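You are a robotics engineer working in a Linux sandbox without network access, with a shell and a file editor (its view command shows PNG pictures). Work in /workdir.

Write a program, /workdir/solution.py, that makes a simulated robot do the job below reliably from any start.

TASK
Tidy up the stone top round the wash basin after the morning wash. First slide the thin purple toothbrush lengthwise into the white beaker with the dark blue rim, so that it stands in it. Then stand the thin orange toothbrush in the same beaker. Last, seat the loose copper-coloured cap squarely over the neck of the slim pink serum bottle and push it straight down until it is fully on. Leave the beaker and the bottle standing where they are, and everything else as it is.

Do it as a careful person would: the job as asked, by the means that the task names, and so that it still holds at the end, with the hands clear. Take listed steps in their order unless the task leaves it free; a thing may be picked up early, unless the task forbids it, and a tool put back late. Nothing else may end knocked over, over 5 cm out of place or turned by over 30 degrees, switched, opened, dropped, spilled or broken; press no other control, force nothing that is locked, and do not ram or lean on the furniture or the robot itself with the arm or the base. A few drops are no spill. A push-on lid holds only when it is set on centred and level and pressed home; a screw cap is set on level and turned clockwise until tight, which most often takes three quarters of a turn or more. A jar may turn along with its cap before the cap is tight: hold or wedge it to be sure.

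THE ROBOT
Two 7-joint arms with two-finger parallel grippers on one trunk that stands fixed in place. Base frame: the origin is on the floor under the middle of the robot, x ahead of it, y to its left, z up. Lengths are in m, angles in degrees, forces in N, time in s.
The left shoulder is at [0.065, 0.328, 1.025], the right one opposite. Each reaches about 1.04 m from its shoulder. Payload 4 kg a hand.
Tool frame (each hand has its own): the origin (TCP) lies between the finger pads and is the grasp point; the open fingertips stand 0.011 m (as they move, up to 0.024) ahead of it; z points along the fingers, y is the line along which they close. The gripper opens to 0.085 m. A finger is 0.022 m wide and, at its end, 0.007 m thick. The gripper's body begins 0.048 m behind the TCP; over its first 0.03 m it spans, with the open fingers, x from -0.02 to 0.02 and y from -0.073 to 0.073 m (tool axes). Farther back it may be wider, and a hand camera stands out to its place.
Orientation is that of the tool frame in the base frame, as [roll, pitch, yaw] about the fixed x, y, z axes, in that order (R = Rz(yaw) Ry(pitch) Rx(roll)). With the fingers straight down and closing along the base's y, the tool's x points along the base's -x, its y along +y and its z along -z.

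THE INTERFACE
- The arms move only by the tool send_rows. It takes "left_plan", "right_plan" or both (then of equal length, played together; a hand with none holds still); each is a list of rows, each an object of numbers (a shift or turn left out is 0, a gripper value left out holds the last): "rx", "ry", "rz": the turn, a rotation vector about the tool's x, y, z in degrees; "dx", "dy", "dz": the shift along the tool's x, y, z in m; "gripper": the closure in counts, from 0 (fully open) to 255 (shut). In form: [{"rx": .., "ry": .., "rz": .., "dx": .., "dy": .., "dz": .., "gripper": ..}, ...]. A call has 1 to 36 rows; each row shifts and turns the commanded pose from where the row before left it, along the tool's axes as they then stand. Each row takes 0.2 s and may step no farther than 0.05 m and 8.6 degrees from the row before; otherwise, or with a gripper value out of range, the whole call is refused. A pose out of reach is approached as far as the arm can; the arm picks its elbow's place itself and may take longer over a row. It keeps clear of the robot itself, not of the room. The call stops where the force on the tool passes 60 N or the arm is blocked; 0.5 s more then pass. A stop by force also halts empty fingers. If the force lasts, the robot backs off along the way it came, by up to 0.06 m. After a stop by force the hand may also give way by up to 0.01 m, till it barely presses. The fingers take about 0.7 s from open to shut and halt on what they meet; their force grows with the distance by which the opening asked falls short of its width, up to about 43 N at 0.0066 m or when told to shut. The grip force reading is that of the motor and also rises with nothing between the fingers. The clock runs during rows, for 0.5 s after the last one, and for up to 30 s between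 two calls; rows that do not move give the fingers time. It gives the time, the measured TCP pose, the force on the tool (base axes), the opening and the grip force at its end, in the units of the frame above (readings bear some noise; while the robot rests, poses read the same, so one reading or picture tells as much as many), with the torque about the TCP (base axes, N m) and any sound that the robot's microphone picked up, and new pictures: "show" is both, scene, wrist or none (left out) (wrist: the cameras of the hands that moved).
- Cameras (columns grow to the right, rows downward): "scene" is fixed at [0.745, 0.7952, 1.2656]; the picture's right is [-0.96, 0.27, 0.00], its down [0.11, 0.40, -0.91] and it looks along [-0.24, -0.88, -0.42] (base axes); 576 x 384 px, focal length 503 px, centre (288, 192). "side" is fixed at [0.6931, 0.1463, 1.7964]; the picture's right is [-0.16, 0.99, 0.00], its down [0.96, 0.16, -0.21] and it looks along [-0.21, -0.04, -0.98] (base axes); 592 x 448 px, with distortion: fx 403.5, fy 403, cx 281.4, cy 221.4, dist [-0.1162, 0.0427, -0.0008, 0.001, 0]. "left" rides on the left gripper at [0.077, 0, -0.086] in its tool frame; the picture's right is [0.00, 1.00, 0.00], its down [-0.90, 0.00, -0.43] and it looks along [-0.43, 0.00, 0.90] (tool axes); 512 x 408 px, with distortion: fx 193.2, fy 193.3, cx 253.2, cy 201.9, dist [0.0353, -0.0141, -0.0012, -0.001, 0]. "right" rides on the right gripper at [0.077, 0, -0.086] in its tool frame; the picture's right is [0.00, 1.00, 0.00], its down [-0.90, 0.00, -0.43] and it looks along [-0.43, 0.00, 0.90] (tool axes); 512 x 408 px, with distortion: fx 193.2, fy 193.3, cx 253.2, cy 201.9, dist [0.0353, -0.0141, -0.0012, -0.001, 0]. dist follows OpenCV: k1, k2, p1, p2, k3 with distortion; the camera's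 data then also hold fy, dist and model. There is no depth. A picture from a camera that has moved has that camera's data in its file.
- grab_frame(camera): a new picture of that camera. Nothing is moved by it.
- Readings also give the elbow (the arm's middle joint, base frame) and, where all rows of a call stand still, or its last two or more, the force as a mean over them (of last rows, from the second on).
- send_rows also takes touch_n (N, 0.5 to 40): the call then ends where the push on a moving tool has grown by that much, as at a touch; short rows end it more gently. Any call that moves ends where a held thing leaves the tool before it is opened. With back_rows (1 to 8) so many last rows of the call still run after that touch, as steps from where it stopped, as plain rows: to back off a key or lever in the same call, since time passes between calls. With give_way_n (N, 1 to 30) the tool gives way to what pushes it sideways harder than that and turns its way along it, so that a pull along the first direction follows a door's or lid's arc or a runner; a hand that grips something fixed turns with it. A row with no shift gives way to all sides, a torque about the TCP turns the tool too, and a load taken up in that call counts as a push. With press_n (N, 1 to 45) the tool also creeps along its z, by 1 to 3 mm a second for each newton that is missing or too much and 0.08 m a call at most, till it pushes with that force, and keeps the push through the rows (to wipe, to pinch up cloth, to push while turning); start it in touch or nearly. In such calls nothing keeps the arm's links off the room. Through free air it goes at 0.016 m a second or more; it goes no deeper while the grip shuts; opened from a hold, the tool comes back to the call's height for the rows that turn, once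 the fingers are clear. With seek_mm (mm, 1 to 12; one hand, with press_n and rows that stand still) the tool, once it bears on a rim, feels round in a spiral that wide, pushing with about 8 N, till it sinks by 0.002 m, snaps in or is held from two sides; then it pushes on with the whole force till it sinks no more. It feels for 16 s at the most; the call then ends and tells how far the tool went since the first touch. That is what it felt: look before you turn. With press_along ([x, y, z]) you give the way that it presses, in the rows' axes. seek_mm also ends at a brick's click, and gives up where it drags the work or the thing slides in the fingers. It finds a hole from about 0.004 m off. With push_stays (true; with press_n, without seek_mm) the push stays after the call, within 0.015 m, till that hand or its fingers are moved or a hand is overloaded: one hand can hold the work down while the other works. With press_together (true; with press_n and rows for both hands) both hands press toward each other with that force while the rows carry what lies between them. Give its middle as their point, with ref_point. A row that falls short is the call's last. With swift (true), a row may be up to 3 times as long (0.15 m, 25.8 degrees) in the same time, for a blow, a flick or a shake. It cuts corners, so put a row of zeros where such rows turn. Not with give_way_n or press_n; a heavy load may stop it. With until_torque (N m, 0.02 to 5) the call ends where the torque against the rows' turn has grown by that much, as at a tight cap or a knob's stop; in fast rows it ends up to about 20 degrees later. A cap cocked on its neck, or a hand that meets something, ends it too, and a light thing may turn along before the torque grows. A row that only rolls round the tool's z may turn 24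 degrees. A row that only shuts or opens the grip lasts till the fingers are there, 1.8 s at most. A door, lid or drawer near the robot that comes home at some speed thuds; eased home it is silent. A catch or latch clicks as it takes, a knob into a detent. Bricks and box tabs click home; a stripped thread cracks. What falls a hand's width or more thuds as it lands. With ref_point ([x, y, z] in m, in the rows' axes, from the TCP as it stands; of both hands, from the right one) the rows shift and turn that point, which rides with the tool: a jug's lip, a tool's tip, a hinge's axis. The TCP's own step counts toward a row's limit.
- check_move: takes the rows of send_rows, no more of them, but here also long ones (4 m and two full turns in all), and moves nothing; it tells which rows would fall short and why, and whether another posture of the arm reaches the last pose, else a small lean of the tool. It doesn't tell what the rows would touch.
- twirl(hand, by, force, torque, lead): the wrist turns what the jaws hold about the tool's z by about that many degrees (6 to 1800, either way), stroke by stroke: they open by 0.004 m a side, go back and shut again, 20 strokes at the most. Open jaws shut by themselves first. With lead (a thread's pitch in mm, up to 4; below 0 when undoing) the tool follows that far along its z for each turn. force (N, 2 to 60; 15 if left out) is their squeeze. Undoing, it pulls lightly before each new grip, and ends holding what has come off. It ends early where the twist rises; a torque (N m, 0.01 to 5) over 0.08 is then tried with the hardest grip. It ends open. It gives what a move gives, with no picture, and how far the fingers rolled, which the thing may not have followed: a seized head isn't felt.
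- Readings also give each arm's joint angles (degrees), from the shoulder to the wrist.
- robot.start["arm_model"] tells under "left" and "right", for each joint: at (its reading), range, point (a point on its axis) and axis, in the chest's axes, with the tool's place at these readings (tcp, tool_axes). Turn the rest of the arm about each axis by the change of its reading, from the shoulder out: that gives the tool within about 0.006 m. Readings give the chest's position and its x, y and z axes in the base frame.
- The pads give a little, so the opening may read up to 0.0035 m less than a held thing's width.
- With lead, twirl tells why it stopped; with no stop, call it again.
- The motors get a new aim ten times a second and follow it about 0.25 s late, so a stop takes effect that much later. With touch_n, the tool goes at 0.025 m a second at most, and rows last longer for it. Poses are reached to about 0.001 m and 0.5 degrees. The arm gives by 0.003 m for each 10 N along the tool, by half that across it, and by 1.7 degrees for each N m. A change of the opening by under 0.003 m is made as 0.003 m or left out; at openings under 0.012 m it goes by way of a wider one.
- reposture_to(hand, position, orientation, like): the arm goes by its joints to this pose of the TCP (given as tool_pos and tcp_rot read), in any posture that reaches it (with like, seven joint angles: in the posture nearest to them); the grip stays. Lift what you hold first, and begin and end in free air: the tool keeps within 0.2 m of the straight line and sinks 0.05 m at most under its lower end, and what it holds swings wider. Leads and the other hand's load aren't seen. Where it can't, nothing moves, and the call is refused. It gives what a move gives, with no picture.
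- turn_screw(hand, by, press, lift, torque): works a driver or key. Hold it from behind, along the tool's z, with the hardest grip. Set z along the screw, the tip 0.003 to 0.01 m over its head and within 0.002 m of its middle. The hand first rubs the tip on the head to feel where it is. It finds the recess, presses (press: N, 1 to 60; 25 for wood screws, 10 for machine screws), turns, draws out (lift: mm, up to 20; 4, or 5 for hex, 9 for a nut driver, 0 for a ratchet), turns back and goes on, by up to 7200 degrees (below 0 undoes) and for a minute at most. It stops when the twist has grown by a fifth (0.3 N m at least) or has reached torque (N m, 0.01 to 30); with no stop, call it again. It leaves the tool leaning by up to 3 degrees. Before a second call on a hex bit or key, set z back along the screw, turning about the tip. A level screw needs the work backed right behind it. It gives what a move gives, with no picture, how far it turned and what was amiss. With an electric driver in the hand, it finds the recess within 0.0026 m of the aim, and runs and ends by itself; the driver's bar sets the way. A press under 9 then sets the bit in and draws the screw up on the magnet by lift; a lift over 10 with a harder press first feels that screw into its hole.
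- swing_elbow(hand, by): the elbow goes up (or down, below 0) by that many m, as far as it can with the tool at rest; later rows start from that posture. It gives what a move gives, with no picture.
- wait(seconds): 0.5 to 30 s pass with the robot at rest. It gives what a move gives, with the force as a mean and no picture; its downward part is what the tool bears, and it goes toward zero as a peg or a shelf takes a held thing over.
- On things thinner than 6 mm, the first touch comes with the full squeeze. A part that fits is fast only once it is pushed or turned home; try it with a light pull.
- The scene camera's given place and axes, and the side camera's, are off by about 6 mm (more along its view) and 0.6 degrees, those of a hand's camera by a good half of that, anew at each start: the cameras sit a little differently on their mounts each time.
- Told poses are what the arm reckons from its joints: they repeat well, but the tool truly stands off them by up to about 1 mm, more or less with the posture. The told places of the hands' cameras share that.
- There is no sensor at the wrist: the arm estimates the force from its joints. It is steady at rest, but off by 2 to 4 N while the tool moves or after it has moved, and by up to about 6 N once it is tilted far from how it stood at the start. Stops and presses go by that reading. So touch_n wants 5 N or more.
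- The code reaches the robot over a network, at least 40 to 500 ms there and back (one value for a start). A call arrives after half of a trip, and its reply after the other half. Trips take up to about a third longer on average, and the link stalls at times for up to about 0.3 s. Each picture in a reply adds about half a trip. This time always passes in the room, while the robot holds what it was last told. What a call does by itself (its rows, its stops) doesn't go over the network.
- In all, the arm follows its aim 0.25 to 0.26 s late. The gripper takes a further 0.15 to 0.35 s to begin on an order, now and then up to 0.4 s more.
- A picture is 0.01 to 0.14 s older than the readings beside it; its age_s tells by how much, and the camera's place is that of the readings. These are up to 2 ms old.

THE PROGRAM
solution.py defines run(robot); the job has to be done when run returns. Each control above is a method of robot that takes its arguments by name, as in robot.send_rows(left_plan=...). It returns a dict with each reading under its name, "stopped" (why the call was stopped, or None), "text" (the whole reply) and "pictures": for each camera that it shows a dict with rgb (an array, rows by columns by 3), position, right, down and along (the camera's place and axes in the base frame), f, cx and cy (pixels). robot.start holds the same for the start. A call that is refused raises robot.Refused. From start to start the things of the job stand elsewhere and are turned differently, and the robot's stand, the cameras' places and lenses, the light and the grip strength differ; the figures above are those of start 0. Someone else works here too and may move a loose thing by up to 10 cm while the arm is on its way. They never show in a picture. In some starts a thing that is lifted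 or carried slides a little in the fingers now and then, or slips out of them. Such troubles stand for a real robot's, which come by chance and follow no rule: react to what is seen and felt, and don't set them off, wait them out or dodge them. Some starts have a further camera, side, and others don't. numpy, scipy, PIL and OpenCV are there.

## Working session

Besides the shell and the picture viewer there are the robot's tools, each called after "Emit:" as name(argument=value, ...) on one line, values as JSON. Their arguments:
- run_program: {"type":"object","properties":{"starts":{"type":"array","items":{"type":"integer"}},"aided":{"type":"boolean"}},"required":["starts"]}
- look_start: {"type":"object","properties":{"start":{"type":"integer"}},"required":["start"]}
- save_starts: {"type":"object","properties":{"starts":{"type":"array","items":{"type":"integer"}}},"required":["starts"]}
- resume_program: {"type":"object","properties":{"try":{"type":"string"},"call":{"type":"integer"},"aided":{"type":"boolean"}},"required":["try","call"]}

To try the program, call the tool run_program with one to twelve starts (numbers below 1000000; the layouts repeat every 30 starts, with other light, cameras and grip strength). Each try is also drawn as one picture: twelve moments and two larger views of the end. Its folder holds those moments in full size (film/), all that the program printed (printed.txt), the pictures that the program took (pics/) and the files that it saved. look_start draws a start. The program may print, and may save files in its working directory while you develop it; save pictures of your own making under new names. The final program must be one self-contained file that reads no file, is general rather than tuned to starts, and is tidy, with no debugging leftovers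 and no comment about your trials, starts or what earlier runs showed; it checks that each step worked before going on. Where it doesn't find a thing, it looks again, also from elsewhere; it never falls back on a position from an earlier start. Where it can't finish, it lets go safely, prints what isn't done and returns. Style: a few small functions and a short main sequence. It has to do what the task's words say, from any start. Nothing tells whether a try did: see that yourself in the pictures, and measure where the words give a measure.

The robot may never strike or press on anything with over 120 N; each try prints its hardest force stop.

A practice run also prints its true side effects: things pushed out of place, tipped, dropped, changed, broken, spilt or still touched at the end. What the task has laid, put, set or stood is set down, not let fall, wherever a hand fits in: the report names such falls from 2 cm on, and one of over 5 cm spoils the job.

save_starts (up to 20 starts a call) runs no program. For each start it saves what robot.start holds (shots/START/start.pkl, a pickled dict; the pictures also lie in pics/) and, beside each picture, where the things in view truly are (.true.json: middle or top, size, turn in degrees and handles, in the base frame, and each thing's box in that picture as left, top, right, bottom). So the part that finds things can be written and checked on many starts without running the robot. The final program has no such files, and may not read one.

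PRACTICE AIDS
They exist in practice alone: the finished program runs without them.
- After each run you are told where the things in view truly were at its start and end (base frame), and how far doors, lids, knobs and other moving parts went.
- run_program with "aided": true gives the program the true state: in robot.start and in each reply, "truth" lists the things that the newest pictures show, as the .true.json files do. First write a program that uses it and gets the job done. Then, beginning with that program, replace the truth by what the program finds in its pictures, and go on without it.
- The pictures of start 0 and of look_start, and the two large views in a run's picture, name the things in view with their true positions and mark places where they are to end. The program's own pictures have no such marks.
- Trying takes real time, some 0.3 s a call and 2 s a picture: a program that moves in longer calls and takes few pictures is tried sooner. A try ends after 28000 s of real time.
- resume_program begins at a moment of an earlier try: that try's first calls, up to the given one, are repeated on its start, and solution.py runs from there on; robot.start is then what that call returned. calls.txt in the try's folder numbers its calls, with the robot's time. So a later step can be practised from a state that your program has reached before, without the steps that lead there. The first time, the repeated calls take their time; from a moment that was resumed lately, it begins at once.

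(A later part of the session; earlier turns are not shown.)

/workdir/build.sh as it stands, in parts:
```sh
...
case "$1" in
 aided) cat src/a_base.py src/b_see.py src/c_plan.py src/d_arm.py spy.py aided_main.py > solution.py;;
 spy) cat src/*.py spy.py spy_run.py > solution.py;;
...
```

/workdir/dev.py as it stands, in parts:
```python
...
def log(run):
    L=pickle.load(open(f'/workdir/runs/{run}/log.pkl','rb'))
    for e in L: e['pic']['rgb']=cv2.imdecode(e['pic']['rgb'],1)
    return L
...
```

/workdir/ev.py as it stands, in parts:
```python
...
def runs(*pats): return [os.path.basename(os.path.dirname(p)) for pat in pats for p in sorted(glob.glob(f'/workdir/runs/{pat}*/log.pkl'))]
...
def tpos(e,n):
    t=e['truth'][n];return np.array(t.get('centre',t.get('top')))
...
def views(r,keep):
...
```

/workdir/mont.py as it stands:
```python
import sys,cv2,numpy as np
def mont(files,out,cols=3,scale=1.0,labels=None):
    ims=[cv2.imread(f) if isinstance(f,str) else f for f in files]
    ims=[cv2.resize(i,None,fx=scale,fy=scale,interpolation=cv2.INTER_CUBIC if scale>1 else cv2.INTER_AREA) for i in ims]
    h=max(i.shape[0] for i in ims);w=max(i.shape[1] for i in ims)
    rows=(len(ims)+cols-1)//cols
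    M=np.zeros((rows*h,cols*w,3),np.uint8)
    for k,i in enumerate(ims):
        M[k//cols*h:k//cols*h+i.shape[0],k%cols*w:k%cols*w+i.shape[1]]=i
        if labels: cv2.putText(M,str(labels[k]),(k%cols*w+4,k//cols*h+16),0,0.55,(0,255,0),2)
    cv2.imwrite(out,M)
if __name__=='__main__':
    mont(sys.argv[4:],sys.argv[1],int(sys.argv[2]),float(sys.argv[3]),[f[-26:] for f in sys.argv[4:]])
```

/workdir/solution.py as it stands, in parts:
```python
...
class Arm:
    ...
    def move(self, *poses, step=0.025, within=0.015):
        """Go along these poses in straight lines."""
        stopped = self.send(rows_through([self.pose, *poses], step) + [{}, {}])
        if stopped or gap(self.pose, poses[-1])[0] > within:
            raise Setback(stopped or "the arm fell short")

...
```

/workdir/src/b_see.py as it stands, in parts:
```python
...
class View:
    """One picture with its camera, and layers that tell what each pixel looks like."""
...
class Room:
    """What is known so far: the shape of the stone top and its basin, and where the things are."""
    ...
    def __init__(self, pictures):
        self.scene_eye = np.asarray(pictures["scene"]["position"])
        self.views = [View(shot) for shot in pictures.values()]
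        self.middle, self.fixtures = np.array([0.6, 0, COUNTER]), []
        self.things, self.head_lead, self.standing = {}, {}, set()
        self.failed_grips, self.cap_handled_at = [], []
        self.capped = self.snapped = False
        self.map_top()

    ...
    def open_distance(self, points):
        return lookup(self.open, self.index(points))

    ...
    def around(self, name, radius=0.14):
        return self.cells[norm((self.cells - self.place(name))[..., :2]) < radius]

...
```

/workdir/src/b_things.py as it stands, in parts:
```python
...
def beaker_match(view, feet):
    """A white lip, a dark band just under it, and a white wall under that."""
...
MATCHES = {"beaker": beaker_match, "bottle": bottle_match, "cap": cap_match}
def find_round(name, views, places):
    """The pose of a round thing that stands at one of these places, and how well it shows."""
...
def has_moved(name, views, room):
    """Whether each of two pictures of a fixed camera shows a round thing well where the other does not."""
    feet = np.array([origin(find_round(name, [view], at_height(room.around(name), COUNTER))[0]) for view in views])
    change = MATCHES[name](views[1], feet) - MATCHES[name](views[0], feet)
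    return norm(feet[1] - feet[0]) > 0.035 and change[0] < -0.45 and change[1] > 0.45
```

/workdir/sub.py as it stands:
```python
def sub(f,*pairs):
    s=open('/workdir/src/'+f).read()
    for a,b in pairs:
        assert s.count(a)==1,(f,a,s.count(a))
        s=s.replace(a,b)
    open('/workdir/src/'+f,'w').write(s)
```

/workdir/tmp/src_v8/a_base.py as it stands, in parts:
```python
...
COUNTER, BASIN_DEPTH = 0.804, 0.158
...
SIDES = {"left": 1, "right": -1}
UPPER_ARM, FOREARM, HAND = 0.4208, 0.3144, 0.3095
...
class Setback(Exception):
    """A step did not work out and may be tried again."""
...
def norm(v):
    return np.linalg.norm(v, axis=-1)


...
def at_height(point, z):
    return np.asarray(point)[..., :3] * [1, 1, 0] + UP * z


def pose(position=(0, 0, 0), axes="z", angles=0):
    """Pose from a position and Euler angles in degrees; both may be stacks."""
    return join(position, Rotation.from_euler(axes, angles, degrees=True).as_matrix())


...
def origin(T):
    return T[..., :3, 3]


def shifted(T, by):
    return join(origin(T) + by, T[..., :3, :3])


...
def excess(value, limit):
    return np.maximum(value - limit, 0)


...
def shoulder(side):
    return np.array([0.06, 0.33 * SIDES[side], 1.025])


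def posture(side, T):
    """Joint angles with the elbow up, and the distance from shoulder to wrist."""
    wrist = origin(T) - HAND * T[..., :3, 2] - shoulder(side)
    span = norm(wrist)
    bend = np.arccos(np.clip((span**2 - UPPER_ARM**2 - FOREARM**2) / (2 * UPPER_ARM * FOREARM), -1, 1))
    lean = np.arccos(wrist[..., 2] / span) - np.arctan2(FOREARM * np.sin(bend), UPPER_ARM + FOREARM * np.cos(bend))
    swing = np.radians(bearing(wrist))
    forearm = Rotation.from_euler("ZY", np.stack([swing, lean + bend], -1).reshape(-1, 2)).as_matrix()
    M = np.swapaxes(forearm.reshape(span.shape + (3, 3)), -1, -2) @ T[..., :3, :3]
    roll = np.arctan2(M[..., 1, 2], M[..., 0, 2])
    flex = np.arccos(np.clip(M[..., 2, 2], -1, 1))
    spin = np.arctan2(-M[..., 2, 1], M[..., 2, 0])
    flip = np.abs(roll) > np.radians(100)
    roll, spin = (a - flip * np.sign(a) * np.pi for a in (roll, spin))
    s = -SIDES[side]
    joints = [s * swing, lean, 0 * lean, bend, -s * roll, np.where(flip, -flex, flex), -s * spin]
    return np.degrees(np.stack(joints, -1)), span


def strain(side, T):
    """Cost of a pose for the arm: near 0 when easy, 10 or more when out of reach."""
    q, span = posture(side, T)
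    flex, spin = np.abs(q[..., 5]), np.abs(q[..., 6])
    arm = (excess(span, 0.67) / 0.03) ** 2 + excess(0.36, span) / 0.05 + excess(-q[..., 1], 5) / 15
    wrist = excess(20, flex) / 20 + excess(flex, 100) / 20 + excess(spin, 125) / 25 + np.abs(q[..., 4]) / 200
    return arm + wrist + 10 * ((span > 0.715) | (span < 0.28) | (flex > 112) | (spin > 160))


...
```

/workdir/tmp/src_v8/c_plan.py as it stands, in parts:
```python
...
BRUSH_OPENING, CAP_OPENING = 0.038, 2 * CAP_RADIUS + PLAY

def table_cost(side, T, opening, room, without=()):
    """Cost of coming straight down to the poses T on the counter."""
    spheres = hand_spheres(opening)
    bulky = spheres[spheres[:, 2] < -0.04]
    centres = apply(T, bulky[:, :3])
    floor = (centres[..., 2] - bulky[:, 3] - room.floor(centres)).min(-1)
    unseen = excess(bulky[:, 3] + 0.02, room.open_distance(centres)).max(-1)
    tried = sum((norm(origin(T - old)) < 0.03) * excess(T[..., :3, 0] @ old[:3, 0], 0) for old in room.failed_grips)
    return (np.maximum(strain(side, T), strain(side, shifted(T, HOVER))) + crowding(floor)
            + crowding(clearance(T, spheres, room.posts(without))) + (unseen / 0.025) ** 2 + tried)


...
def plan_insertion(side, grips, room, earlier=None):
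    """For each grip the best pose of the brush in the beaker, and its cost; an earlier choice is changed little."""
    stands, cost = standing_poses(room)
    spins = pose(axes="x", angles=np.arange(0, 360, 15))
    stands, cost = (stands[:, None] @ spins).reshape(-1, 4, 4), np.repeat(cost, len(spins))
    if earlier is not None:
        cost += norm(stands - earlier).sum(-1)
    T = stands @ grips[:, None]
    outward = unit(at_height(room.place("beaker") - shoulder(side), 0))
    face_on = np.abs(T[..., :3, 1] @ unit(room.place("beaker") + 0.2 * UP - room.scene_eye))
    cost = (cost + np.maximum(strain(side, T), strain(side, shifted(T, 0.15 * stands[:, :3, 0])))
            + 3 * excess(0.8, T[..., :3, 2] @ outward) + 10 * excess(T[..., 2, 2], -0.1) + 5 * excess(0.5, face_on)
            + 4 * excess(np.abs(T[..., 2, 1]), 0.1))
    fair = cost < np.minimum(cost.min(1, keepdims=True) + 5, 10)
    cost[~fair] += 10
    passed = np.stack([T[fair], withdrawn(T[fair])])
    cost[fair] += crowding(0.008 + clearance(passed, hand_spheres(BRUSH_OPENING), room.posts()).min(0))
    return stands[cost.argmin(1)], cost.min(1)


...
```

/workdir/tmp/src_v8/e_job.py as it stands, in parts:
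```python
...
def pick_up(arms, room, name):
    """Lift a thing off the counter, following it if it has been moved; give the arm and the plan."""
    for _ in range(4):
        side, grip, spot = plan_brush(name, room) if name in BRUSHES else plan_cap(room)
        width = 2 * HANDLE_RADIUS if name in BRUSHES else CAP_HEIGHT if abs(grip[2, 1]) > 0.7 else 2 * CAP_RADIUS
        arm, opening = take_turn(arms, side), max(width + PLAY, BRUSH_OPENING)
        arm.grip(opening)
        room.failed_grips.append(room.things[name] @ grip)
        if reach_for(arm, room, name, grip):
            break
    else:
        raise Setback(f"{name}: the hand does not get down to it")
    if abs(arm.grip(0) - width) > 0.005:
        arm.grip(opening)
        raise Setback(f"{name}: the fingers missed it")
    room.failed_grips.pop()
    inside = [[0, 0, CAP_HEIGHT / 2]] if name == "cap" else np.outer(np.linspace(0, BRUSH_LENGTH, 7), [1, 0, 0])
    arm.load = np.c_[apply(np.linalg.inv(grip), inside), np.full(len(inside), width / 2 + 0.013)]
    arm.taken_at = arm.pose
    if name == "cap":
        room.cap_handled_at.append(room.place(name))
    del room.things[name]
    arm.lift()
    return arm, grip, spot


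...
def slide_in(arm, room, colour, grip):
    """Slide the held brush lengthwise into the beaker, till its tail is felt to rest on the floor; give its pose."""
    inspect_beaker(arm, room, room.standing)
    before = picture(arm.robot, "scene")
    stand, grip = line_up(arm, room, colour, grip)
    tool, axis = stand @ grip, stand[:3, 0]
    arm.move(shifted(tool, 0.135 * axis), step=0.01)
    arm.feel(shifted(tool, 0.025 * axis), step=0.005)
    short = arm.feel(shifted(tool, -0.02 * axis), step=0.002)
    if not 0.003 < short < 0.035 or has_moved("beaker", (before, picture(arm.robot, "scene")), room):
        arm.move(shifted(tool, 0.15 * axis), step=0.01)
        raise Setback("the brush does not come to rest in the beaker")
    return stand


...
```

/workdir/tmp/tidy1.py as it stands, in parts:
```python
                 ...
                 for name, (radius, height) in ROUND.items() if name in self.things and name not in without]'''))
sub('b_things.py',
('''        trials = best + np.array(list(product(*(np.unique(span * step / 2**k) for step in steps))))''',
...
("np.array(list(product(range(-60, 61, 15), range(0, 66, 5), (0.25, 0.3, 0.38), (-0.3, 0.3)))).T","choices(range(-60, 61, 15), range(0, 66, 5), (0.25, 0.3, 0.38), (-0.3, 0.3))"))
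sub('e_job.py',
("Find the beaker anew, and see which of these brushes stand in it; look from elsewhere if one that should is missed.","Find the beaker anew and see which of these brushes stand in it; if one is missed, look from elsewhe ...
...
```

```bash
cd /workdir && python3 - <<'E'
from sub import sub
sub('a_base.py',
('''def posture(side, T):
    """Joint angles with the elbow up, and the distance from shoulder to wrist."""
    wrist = origin(T) - HAND * T[..., :3, 2] - shoulder(side)
''','''def wrist_place(T):
    return origin(T) - HAND * T[..., :3, 2]


def posture(side, T):
    """Joint angles with the elbow up, and the distance from shoulder to wrist."""
    wrist = wrist_place(T) - shoulder(side)
'''),
('''    return arm + wrist + 10 * (''','''    parked_hand = (excess(0.2, norm(wrist_place(T)[..., :2] - (0.28, -0.28 * SIDES[side]))) / 0.03) ** 2
    return arm + wrist + parked_hand + 10 * ('''))
sub('b_see.py',('self.failed_grips,','self.failed_poses,'))
sub('b_things.py',('''    change = MATCHES[name](views[1], feet) - MATCHES[name](views[0], feet)
    return norm(feet[1] - feet[0]) > 0.035 and change[0] < -0.45 and change[1] > 0.45''',
'''    before, after = (excess(MATCHES[name](view, feet), 0) for view in views)
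    return norm(feet[1] - feet[0]) > 0.035 and min(before[0] - after[0], after[1] - before[1]) > 0.35'''))
sub('c_plan.py',
('''def table_cost(''','''def tried(T, room):
    """Cost of tool poses like those in which a step has failed before."""
    return sum((norm(origin(T - old)) < 0.03) * excess(T[..., :3, 0] @ old[:3, 0], 0) for old in room.failed_poses)


def table_cost('''),
('''    tried = sum((norm(origin(T - old)) < 0.03) * excess(T[..., :3, 0] @ old[:3, 0], 0) for old in room.failed_grips)
''',''),
('(unseen / 0.025) ** 2 + tried)','(unseen / 0.025) ** 2 + tried(T, room))'),
('''    wrist = origin(T) - HAND * T[..., :3, 2]
    return table_cost(side, T, BRUSH_OPENING, room) + (excess(0.15, room.open_distance(wrist)) / 0.035) ** 2''',
'''    near_wall = excess(0.15, room.open_distance(wrist_place(T)))
    return table_cost(side, T, BRUSH_OPENING, room) + (near_wall / 0.035) ** 2'''),
('''            + 4 * excess(np.abs(T[..., 2, 1]), 0.1))''','''            + 4 * excess(np.abs(T[..., 2, 1]), 0.1) + tried(T, room))'''))
sub('e_job.py',('room.failed_grips.append','room.failed_poses.append'),('room.failed_grips.pop','room.failed_poses.pop'),
('''    arm.move(shifted(tool, 0.135 * axis), step=0.01)
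''','''    room.failed_poses.append(tool)
    arm.move(shifted(tool, 0.135 * axis), step=0.01)
'''),
('''        raise Setback("the brush does not come to rest in the beaker")
''','''        raise Setback("the brush does not come to rest in the beaker")
    room.failed_poses.pop()
'''))
E
./build.sh final; awk 'length>120' solution.py; diff tmp/solution_final_038.py solution.py | grep -c '^[<>]'
cat > tmp/k2.py <<'E'
import sys;sys.path.insert(0,'/workdir');sys.path.insert(0,'/workdir/tmp')
from ev import *
import itertools
out=[];own=[]
for r in runs('028','029','030','031'):
    L=dev.log(r)
    S=[e for e in L if e['cam']=='scene' and e['tag'].startswith('slide_in')]
    for a,b in zip(S,S[1:]):
        if a['tag']!=b['tag'] or b['t']-a['t']>45: continue
        room=Room.__new__(Room);room.things={'beaker':pose(at_height(tpos(a,'beaker'),COUNTER))};room.cells=Room.GRID
        V=View(a['pic']),View(b['pic'])
        feet=np.array([origin(find_round('beaker',[v],at_height(room.around('beaker'),COUNTER))[0]) for v in V])
        before,after=(excess(beaker_match(v,feet),0) for v in V)
        out.append(min(before[0]-after[0],after[1]-before[1])*(norm(feet[1]-feet[0])>.035));own.append((before[0],after[1]))
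np.set_printoptions(precision=2)
print(len(out),np.sort(out)[-8:],np.percentile(own,[0,10,50,90],axis=0).T)
E
python3 tmp/k2.py
```

```text
1244 solution.py
35
71 [0.03 0.03 0.03 0.03 0.11 0.11 0.14 0.22] [[0.04 0.27 0.58 0.89]
 [0.   0.11 0.34 0.61]]
```

Emit:
run_program(starts=[221,215,204])

```text
start 221: the program ran to its end; ended at 224 s after 99 calls; force stops 0; side effects: none; picture: runs/040_start221/film.png
truly, at the start (base frame, m): toothbrush middle [0.517, -0.134, 0.812], turned 93.0 degrees; white beaker top [0.704, 0.259, 0.808], turned 3.0 degrees; toothbrush middle [0.591, -0.277, 0.812], turned -100.0 degrees; serum bottle middle [0.768, 0.1, 0.871], turned 66.0 degrees; toothbrush beaker middle [0.704, 0.259, 0.857], turned 3.0 degrees
truly, at the end (base frame, m): toothbrush middle [0.715, 0.271, 0.887], turned 44.0 degrees; white beaker top [0.703, 0.258, 0.808], turned 2.0 degrees; toothbrush middle [0.723, 0.263, 0.888], turned 43.0 degrees; serum bottle middle [0.768, 0.099, 0.871], turned 66.0 degrees
truly, parts that move: switch box cover turns from 0 (shut) to 120 (open) degrees: -0 at the start, -0 to -0 on the way, -0 at the end; vanity left door turns from 0 (shut) to 100 (open) degrees: 0 at the start, 0 to 0 on the way, 0 at the end; basin tap lever turns from 0 (shut) to 25 (open) degrees: -0 at the start, -0 to -0 on the way, -0 at the end
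Done.

start 215: the program ran to its end; ended at 284 s after 116 calls; force stops 0; side effects: none; picture: runs/040_start215/film.png
truly, at the start (base frame, m): toothbrush middle [0.363, 0.437, 0.812], turned 124.0 degrees; toothbrush middle [0.711, 0.076, 0.812], turned -49.0 degrees; serum bottle middle [0.505, 0.564, 0.871], turned -103.0 degrees; serum cap middle [0.424, 0.623, 0.831], turned -45.0 degrees; toothbrush beaker middle [0.47, 0.732, 0.857], turned -48.0 degrees
truly, at the end (base frame, m): toothbrush middle [0.487, 0.739, 0.887], turned 18.0 degrees; white beaker top [0.471, 0.732, 0.808], turned -49.0 degrees; toothbrush middle [0.491, 0.729, 0.888], turned 18.0 degrees; serum bottle middle [0.506, 0.565, 0.871], turned -103.0 degrees; serum cap middle [0.506, 0.565, 0.937], turned -47.0 degrees
truly, parts that move: switch box cover turns from 0 (shut) to 120 (open) degrees: -0 at the start, -0 to -0 on the way, -0 at the end; vanity left door turns from 0 (shut) to 100 (open) degrees: 0 at the start, 0 to 0 on the way, 0 at the end; basin tap lever turns from 0 (shut) to 25 (open) degrees: -0 at the start, -0 to -0 on the way, -0 at the end; vanity right door turns from 0 (shut) to 84 (open) degrees: 0 at the start, 0 to 0 on the way, 0 at the end
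Setback: it slipped out of the fingers
Done.

start 204: the program ran to its end; ended at 211 s after 90 calls; force stops 0; side effects: none; picture: runs/040_start204/film.png
truly, at the start (base frame, m): toothbrush middle [0.272, -0.519, 0.812], turned 54.0 degrees; white beaker top [0.766, -0.418, 0.808], turned -161.0 degrees; toothbrush middle [0.179, -0.725, 0.812], turned -128.0 degrees; serum bottle middle [0.569, -0.439, 0.871], turned -23.0 degrees; serum cap middle [0.643, -0.404, 0.831], turned -135.0 degrees
truly, at the end (base frame, m): toothbrush middle [0.783, -0.423, 0.887], turned -25.0 degrees; white beaker top [0.765, -0.418, 0.808], turned -160.0 degrees; toothbrush middle [0.778, -0.432, 0.888], turned -26.0 degrees; serum bottle middle [0.569, -0.438, 0.871], turned -22.0 degrees; serum cap middle [0.569, -0.438, 0.937], turned -30.0 degrees
truly, parts that move: switch box cover turns from 0 (shut) to 120 (open) degrees: -0 at the start, -0 to -0 on the way, -0 at the end; vanity left door turns from 0 (shut) to 100 (open) degrees: 0 at the start, 0 to 0 on the way, 0 at the end; basin tap lever turns from 0 (shut) to 25 (open) degrees: -0 at the start, -0 to -0 on the way, -0 at the end
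Done.
```

```bash
cd /workdir && cp solution.py tmp/solution_final_040.py && rm -rf tmp/src_v9 && cp -r src tmp/src_v9
```

```text
(no output)
```

Emit:
run_program(starts=[225,226,227,228,229,230,231,232,233,234,235,236])

```text
start 225: the program ran to its end; ended at 238 s after 93 calls; force stops 0; side effects: none; picture: runs/041_start225/film.png
truly, at the start (base frame, m): toothbrush middle [0.608, 0.087, 0.812], turned -41.0 degrees; white beaker top [0.91, 0.205, 0.808], turned -154.0 degrees; toothbrush middle [0.641, -0.296, 0.812], turned -59.0 degrees; serum bottle middle [0.72, 0.114, 0.871], turned -90.0 degrees; serum cap middle [0.74, 0.214, 0.831], turned -90.0 degrees
truly, at the end (base frame, m): toothbrush middle [0.929, 0.202, 0.886], turned -11.0 degrees; white beaker top [0.912, 0.206, 0.808], turned -156.0 degrees; toothbrush middle [0.885, 0.203, 0.885], turned -142.0 degrees; serum bottle middle [0.72, 0.115, 0.871], turned -91.0 degrees
truly, parts that move: switch box cover turns from 0 (shut) to 120 (open) degrees: -0 at the start, -0 to -0 on the way, -0 at the end; basin tap lever turns from 0 (shut) to 25 (open) degrees: -0 at the start, -0 to -0 on the way, -0 at the end
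Done.

start 226: the program ran to its end; ended at 277 s after 102 calls; force stops 0; side effects: none; picture: runs/041_start226/film.png
truly, at the start (base frame, m): toothbrush middle [0.536, 0.222, 0.812], turned 71.0 degrees; white beaker top [0.803, 0.365, 0.808], turned -157.0 degrees; toothbrush middle [0.557, -0.358, 0.812], turned -140.0 degrees; serum bottle middle [0.709, 0.211, 0.871], turned 103.0 degrees
truly, at the end (base frame, m): toothbrush middle [0.821, 0.36, 0.887], turned -8.0 degrees; white beaker top [0.804, 0.365, 0.808], turned -157.0 degrees; toothbrush middle [0.823, 0.372, 0.888], turned -6.0 degrees; serum bottle middle [0.71, 0.211, 0.871], turned 103.0 degrees; face mask sachet middle [0.572, -0.528, 0.878], turned 180.0 degrees
truly, parts that move: switch box cover turns from 0 (shut) to 120 (open) degrees: -0 at the start, -0 to -0 on the way, -0 at the end; vanity left door turns from 0 (shut) to 100 (open) degrees: 0 at the start, 0 to 0 on the way, 0 at the end; basin tap lever turns from 0 (shut) to 25 (open) degrees: -0 at the start, -0 to -0 on the way, -0 at the end; vanity right door turns from 0 (shut) to 84 (open) degrees: 0 at the start, 0 to 0 on the way, 0 at the end
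Done.

start 227: the program ran to its end; ended at 247 s after 106 calls; force stops 0; side effects: none; picture: runs/041_start227/film.png
truly, at the start (base frame, m): toothbrush middle [0.548, 0.296, 0.812], turned -61.0 degrees; white beaker top [0.447, 0.75, 0.808], turned 43.0 degrees; toothbrush middle [0.757, 0.172, 0.812], turned 25.0 degrees; serum bottle middle [0.526, 0.595, 0.871], turned 14.0 degrees; serum cap middle [0.361, 0.643, 0.831], turned -45.0 degrees; toothbrush beaker middle [0.447, 0.75, 0.857], turned 43.0 degrees
truly, at the end (base frame, m): toothbrush middle [0.466, 0.751, 0.887], turned 13.0 degrees; white beaker top [0.448, 0.75, 0.808], turned 43.0 degrees; toothbrush middle [0.463, 0.761, 0.888], turned 14.0 degrees; serum bottle middle [0.526, 0.596, 0.871], turned 14.0 degrees; serum cap middle [0.526, 0.596, 0.937], turned -65.0 degrees
truly, parts that move: switch box cover turns from 0 (shut) to 120 (open) degrees: -0 at the start, -0 to -0 on the way, -0 at the end; vanity left door turns from 0 (shut) to 100 (open) degrees: 0 at the start, 0 to 0 on the way, 0 at the end; basin tap lever turns from 0 (shut) to 25 (open) degrees: -0 at the start, -0 to -0 on the way, -0 at the end
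Done.

start 228: the program ran to its end; ended at 187 s after 77 calls; force stops 0; side effects: none; picture: runs/041_start228/film.png
truly, at the start (base frame, m): toothbrush middle [0.6, -0.025, 0.812], turned 143.0 degrees; white beaker top [0.862, 0.204, 0.808], turned -103.0 degrees; toothbrush middle [0.624, -0.182, 0.812], turned 118.0 degrees; serum bottle middle [0.733, 0.146, 0.871], turned 89.0 degrees
truly, at the end (base frame, m): toothbrush middle [0.878, 0.193, 0.887], turned -39.0 degrees; white beaker top [0.863, 0.204, 0.808], turned -103.0 degrees; toothbrush middle [0.885, 0.202, 0.889], turned -37.0 degrees; serum bottle middle [0.733, 0.146, 0.871], turned 90.0 degrees
truly, parts that move: switch box cover turns from 0 (shut) to 120 (open) degrees: -0 at the start, -0 to -0 on the way, -0 at the end; vanity left door turns from 0 (shut) to 100 (open) degrees: 0 at the start, 0 to 0 on the way, 0 at the end; basin tap lever turns from 0 (shut) to 25 (open) degrees: -0 at the start, -0 to -0 on the way, -0 at the end
Done.

start 229: the program ran to its end; ended at 220 s after 86 calls; force stops 0; side effects: none; picture: runs/041_start229/film.png
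truly, at the start (base frame, m): toothbrush middle [0.565, 0.007, 0.812], turned -178.0 degrees; white beaker top [0.834, 0.239, 0.808], turned 72.0 degrees; toothbrush middle [0.592, -0.418, 0.812], turned 136.0 degrees; serum bottle middle [0.728, 0.282, 0.871], turned -74.0 degrees; serum cap middle [0.658, 0.25, 0.831], turned -90.0 degrees
truly, at the end (base frame, m): toothbrush middle [0.852, 0.253, 0.887], turned 21.0 degrees; white beaker top [0.837, 0.241, 0.808], turned 73.0 degrees; toothbrush middle [0.826, 0.219, 0.884], turned -136.0 degrees; serum bottle middle [0.728, 0.282, 0.871], turned -74.0 degrees
truly, parts that move: switch box cover turns from 0 (shut) to 120 (open) degrees: -0 at the start, -0 to -0 on the way, -0 at the end; vanity left door turns from 0 (shut) to 100 (open) degrees: 0 at the start, 0 to 0 on the way, 0 at the end; basin tap lever turns from 0 (shut) to 25 (open) degrees: -0 at the start, -0 to -0 on the way, -0 at the end
Done.

start 230: the program ran to its end; ended at 227 s after 102 calls; force stops 0; side effects: none; picture: runs/041_start230/film.png
truly, at the start (base frame, m): toothbrush middle [0.572, -0.045, 0.812], turned 99.0 degrees; white beaker top [0.822, 0.179, 0.808], turned 48.0 degrees; toothbrush middle [0.566, -0.279, 0.812], turned 108.0 degrees; serum bottle middle [0.849, 0.049, 0.871], turned -17.0 degrees; serum cap middle [0.69, 0.161, 0.831], turned -90.0 degrees; switch box cover middle [0.685, -0.653, 1.219], turned to -0.0 degrees (shut 0.0, open 120.0); face mask sachet middle [0.572, -0.677, 0.878], turned -180.0 degrees; face mask sachet middle [0.575, -0.687, 0.879], turned -180.0 degrees; small perfume cap middle [0.752, -0.592, 0.858], turned -70.0 degrees;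 hair oil cap middle [0.732, -0.673, 0.954], turned -80.0 degrees; eye drop box middle [0.71, -0.627, 0.835], turned -65.0 degrees; small perfume bottle middle [0.752, -0.592, 0.834], turned -70.0 degrees; face towel middle [0.675, -0.554, 1.428], its own corners [[0.567, -0.642, 1.338], [0.788, -0.48, 1.352], [0.778, -0.475, 1.303], [0.567, -0.635, 1.317]], 9% lying open
truly, at the end (base frame, m): toothbrush middle [0.838, 0.171, 0.887], turned -9.0 degrees; white beaker top [0.821, 0.179, 0.808], turned 47.0 degrees; toothbrush middle [0.839, 0.183, 0.887], turned -7.0 degrees; serum bottle middle [0.846, 0.049, 0.871], turned -17.0 degrees
truly, parts that move: switch box cover turns from 0 (shut) to 120 (open) degrees: -0 at the start, -0 to -0 on the way, -0 at the end; basin tap lever turns from 0 (shut) to 25 (open) degrees: -0 at the start, -0 to -0 on the way, -0 at the end
Done.

start 231: the program ran to its end; ended at 259 s after 103 calls; force stops 0; side effects: none; picture: runs/041_start231/film.png
truly, at the start (base frame, m): toothbrush middle [0.572, 0.136, 0.812], turned 112.0 degrees; white beaker top [0.863, 0.306, 0.808], turned -141.0 degrees; toothbrush middle [0.597, -0.41, 0.812], turned -162.0 degrees; serum bottle middle [0.667, 0.146, 0.871], turned 172.0 degrees; serum cap middle [0.69, 0.217, 0.831], turned -90.0 degrees
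truly, at the end (base frame, m): toothbrush middle [0.882, 0.306, 0.887], turned 13.0 degrees; white beaker top [0.863, 0.306, 0.808], turned -142.0 degrees; toothbrush middle [0.879, 0.316, 0.887], turned 13.0 degrees; serum bottle middle [0.668, 0.146, 0.871], turned 171.0 degrees; serum cap middle [0.668, 0.146, 0.937], turned -41.0 degrees
truly, parts that move: switch box cover turns from 0 (shut) to 120 (open) degrees: -0 at the start, -0 to -0 on the way, -0 at the end; basin tap lever turns from 0 (shut) to 25 (open) degrees: -0 at the start, -0 to -0 on the way, -0 at the end
Done.

start 232: the program ran to its end; ended at 203 s after 87 calls; force stops 0; side effects: none; picture: runs/041_start232/film.png
truly, at the start (base frame, m): toothbrush middle [0.546, -0.094, 0.812], turned 97.0 degrees; white beaker top [0.887, 0.199, 0.808], turned 178.0 degrees; toothbrush middle [0.571, -0.344, 0.812], turned -117.0 degrees; serum bottle middle [0.768, 0.25, 0.871], turned -112.0 degrees; serum cap middle [0.69, 0.16, 0.831], turned -90.0 degrees
truly, at the end (base frame, m): toothbrush middle [0.906, 0.202, 0.887], turned 16.0 degrees; white beaker top [0.889, 0.2, 0.808], turned 178.0 degrees; toothbrush middle [0.865, 0.194, 0.885], turned -143.0 degrees; serum bottle middle [0.768, 0.25, 0.871], turned -112.0 degrees
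truly, parts that move: switch box cover turns from 0 (shut) to 120 (open) degrees: -0 at the start, -0 to -0 on the way, -0 at the end; vanity left door turns from 0 (shut) to 100 (open) degrees: 0 at the start, 0 to 0 on the way, 0 at the end; basin tap lever turns from 0 (shut) to 25 (open) degrees: -0 at the start, -0 to -0 on the way, -0 at the end; shampoo pump slides from 0 (shut) to 14 (open) mm: -0 at the start, -0 to -0 on the way, -0 at the end
Done.

start 233: the program ran to its end; ended at 224 s after 94 calls; force stops 0; side effects: none; picture: runs/041_start233/film.png
truly, at the start (base frame, m): toothbrush middle [0.551, -0.168, 0.812], turned -118.0 degrees; white beaker top [0.812, 0.172, 0.808], turned -143.0 degrees; toothbrush middle [0.604, -0.354, 0.812], turned -99.0 degrees; serum bottle middle [0.772, 0.291, 0.871], turned 68.0 degrees; serum cap middle [0.69, 0.203, 0.831], turned -90.0 degrees
truly, at the end (base frame, m): toothbrush middle [0.831, 0.17, 0.887], turned 18.0 degrees; white beaker top [0.812, 0.172, 0.808], turned -143.0 degrees; toothbrush middle [0.827, 0.181, 0.887], turned 17.0 degrees; serum bottle middle [0.773, 0.29, 0.871], turned 68.0 degrees
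truly, parts that move: switch box cover turns from 0 (shut) to 120 (open) degrees: -0 at the start, -0 to -0 on the way, -0 at the end; vanity left door turns from 0 (shut) to 100 (open) degrees: 0 at the start, 0 to 0 on the way, 0 at the end; vanity right door turns from 0 (shut) to 84 (open) degrees: 0 at the start, 0 to 0 on the way, 0 at the end; basin tap lever turns from 0 (shut) to 25 (open) degrees: -0 at the start, -0 to -0 on the way, -0 at the end
Done.

start 234: the program ran to its end; ended at 218 s after 87 calls; force stops 0; side effects: none; picture: runs/041_start234/film.png
truly, at the start (base frame, m): toothbrush middle [0.272, -0.519, 0.812], turned 54.0 degrees; white beaker top [0.766, -0.418, 0.808], turned -161.0 degrees; toothbrush middle [0.179, -0.725, 0.812], turned -128.0 degrees; serum bottle middle [0.569, -0.439, 0.871], turned -23.0 degrees; serum cap middle [0.643, -0.404, 0.831], turned -135.0 degrees; toothbrush beaker middle [0.766, -0.418, 0.857], turned -161.0 degrees; basin tap lever middle [0.64, -0.828, 0.9], turned to -0.0 degrees (shut 0.0, open 25.0)
truly, at the end (base frame, m): toothbrush middle [0.783, -0.422, 0.887], turned -24.0 degrees; white beaker top [0.765, -0.418, 0.808], turned -161.0 degrees; toothbrush middle [0.778, -0.432, 0.888], turned -25.0 degrees; serum bottle middle [0.572, -0.439, 0.871], turned -23.0 degrees; serum cap middle [0.572, -0.439, 0.937], turned 174.0 degrees
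truly, parts that move: basin tap lever turns from 0 (shut) to 25 (open) degrees: -0 at the start, -0 to -0 on the way, -0 at the end; switch box cover turns from 0 (shut) to 120 (open) degrees: -0 at the start, -0 to -0 on the way, -0 at the end; vanity left door turns from 0 (shut) to 100 (open) degrees: 0 at the start, 0 to 0 on the way, 0 at the end
Done.

start 235: the program ran to its end; ended at 202 s after 85 calls; force stops 0; side effects: none; picture: runs/041_start235/film.png
truly, at the start (base frame, m): toothbrush middle [0.559, 0.142, 0.812], turned -87.0 degrees; white beaker top [0.754, 0.242, 0.808], turned -105.0 degrees; toothbrush middle [0.556, -0.102, 0.812], turned -77.0 degrees; serum bottle middle [0.671, 0.128, 0.871], turned -104.0 degrees; serum cap middle [0.647, 0.25, 0.831], turned -90.0 degrees; toothbrush beaker middle [0.754, 0.242, 0.857], turned -105.0 degrees
truly, at the end (base frame, m): toothbrush middle [0.771, 0.244, 0.887], turned 9.0 degrees; white beaker top [0.753, 0.242, 0.808], turned -106.0 degrees; toothbrush middle [0.77, 0.254, 0.888], turned 9.0 degrees; serum bottle middle [0.671, 0.128, 0.871], turned -104.0 degrees
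truly, parts that move: vanity left door turns from 0 (shut) to 100 (open) degrees: 0 at the start, 0 to 0 on the way, 0 at the end; basin tap lever turns from 0 (shut) to 25 (open) degrees: -0 at the start, -0 to -0 on the way, -0 at the end
Done.

start 236: the program ran to its end; ended at 244 s after 106 calls; force stops 0; side effects: none; picture: runs/041_start236/film.png
truly, at the start (base frame, m): toothbrush middle [0.63, 0.063, 0.812], turned -78.0 degrees; white beaker top [0.833, 0.272, 0.808], turned 11.0 degrees; toothbrush middle [0.611, -0.248, 0.812], turned 31.0 degrees; serum bottle middle [0.741, 0.157, 0.871], turned -115.0 degrees; serum cap middle [0.74, 0.263, 0.831], turned -90.0 degrees
truly, at the end (base frame, m): toothbrush middle [0.85, 0.275, 0.887], turned 4.0 degrees; white beaker top [0.833, 0.272, 0.808], turned 10.0 degrees; toothbrush middle [0.851, 0.264, 0.888], turned 3.0 degrees; serum bottle middle [0.74, 0.157, 0.871], turned -115.0 degrees
truly, parts that move: switch box cover turns from 0 (shut) to 120 (open) degrees: -0 at the start, -0 to -0 on the way, -0 at the end; basin tap lever turns from 0 (shut) to 25 (open) degrees: -0 at the start, -0 to -0 on the way, -0 at the end; vanity left door turns from 0 (shut) to 100 (open) degrees: 0 at the start, 0 to 0 on the way, 0 at the end
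Done.
```

```bash
cd /workdir && cat > tmp/ends.py <<'E'
import sys,glob,cv2,numpy as np
sys.path.insert(0,'/workdir')
from mont import mont
ims=[];lab=[]
for d in sorted(glob.glob(f'/workdir/runs/{sys.argv[1]}_start*')):
    im=cv2.imread(sorted(glob.glob(d+'/film/11_*.png'))[0])
    hsv=cv2.cvtColor(im,cv2.COLOR_BGR2HSV_FULL).astype(int)
    m=np.uint8((hsv[...,0]>182)&(hsv[...,0]<205)&(hsv[...,1]>100)&(hsv[...,2]>70))
    m[:130]=0
    n,l,st,c=cv2.connectedComponentsWithStats(m)
    x,y=c[1+st[1:,4].argmax()] if n>1 else (200,250)
    x0=int(np.clip(x-70,0,640-280));y0=int(np.clip(y-110,0,400-220))
    ims.append(im[y0:y0+220,x0:x0+280]);lab.append(d.split('start')[1])
mont(ims,'/workdir/tmp/a.png',4,1.6,lab)
E
python3 tmp/ends.py 041
```

```text
(no output)
```

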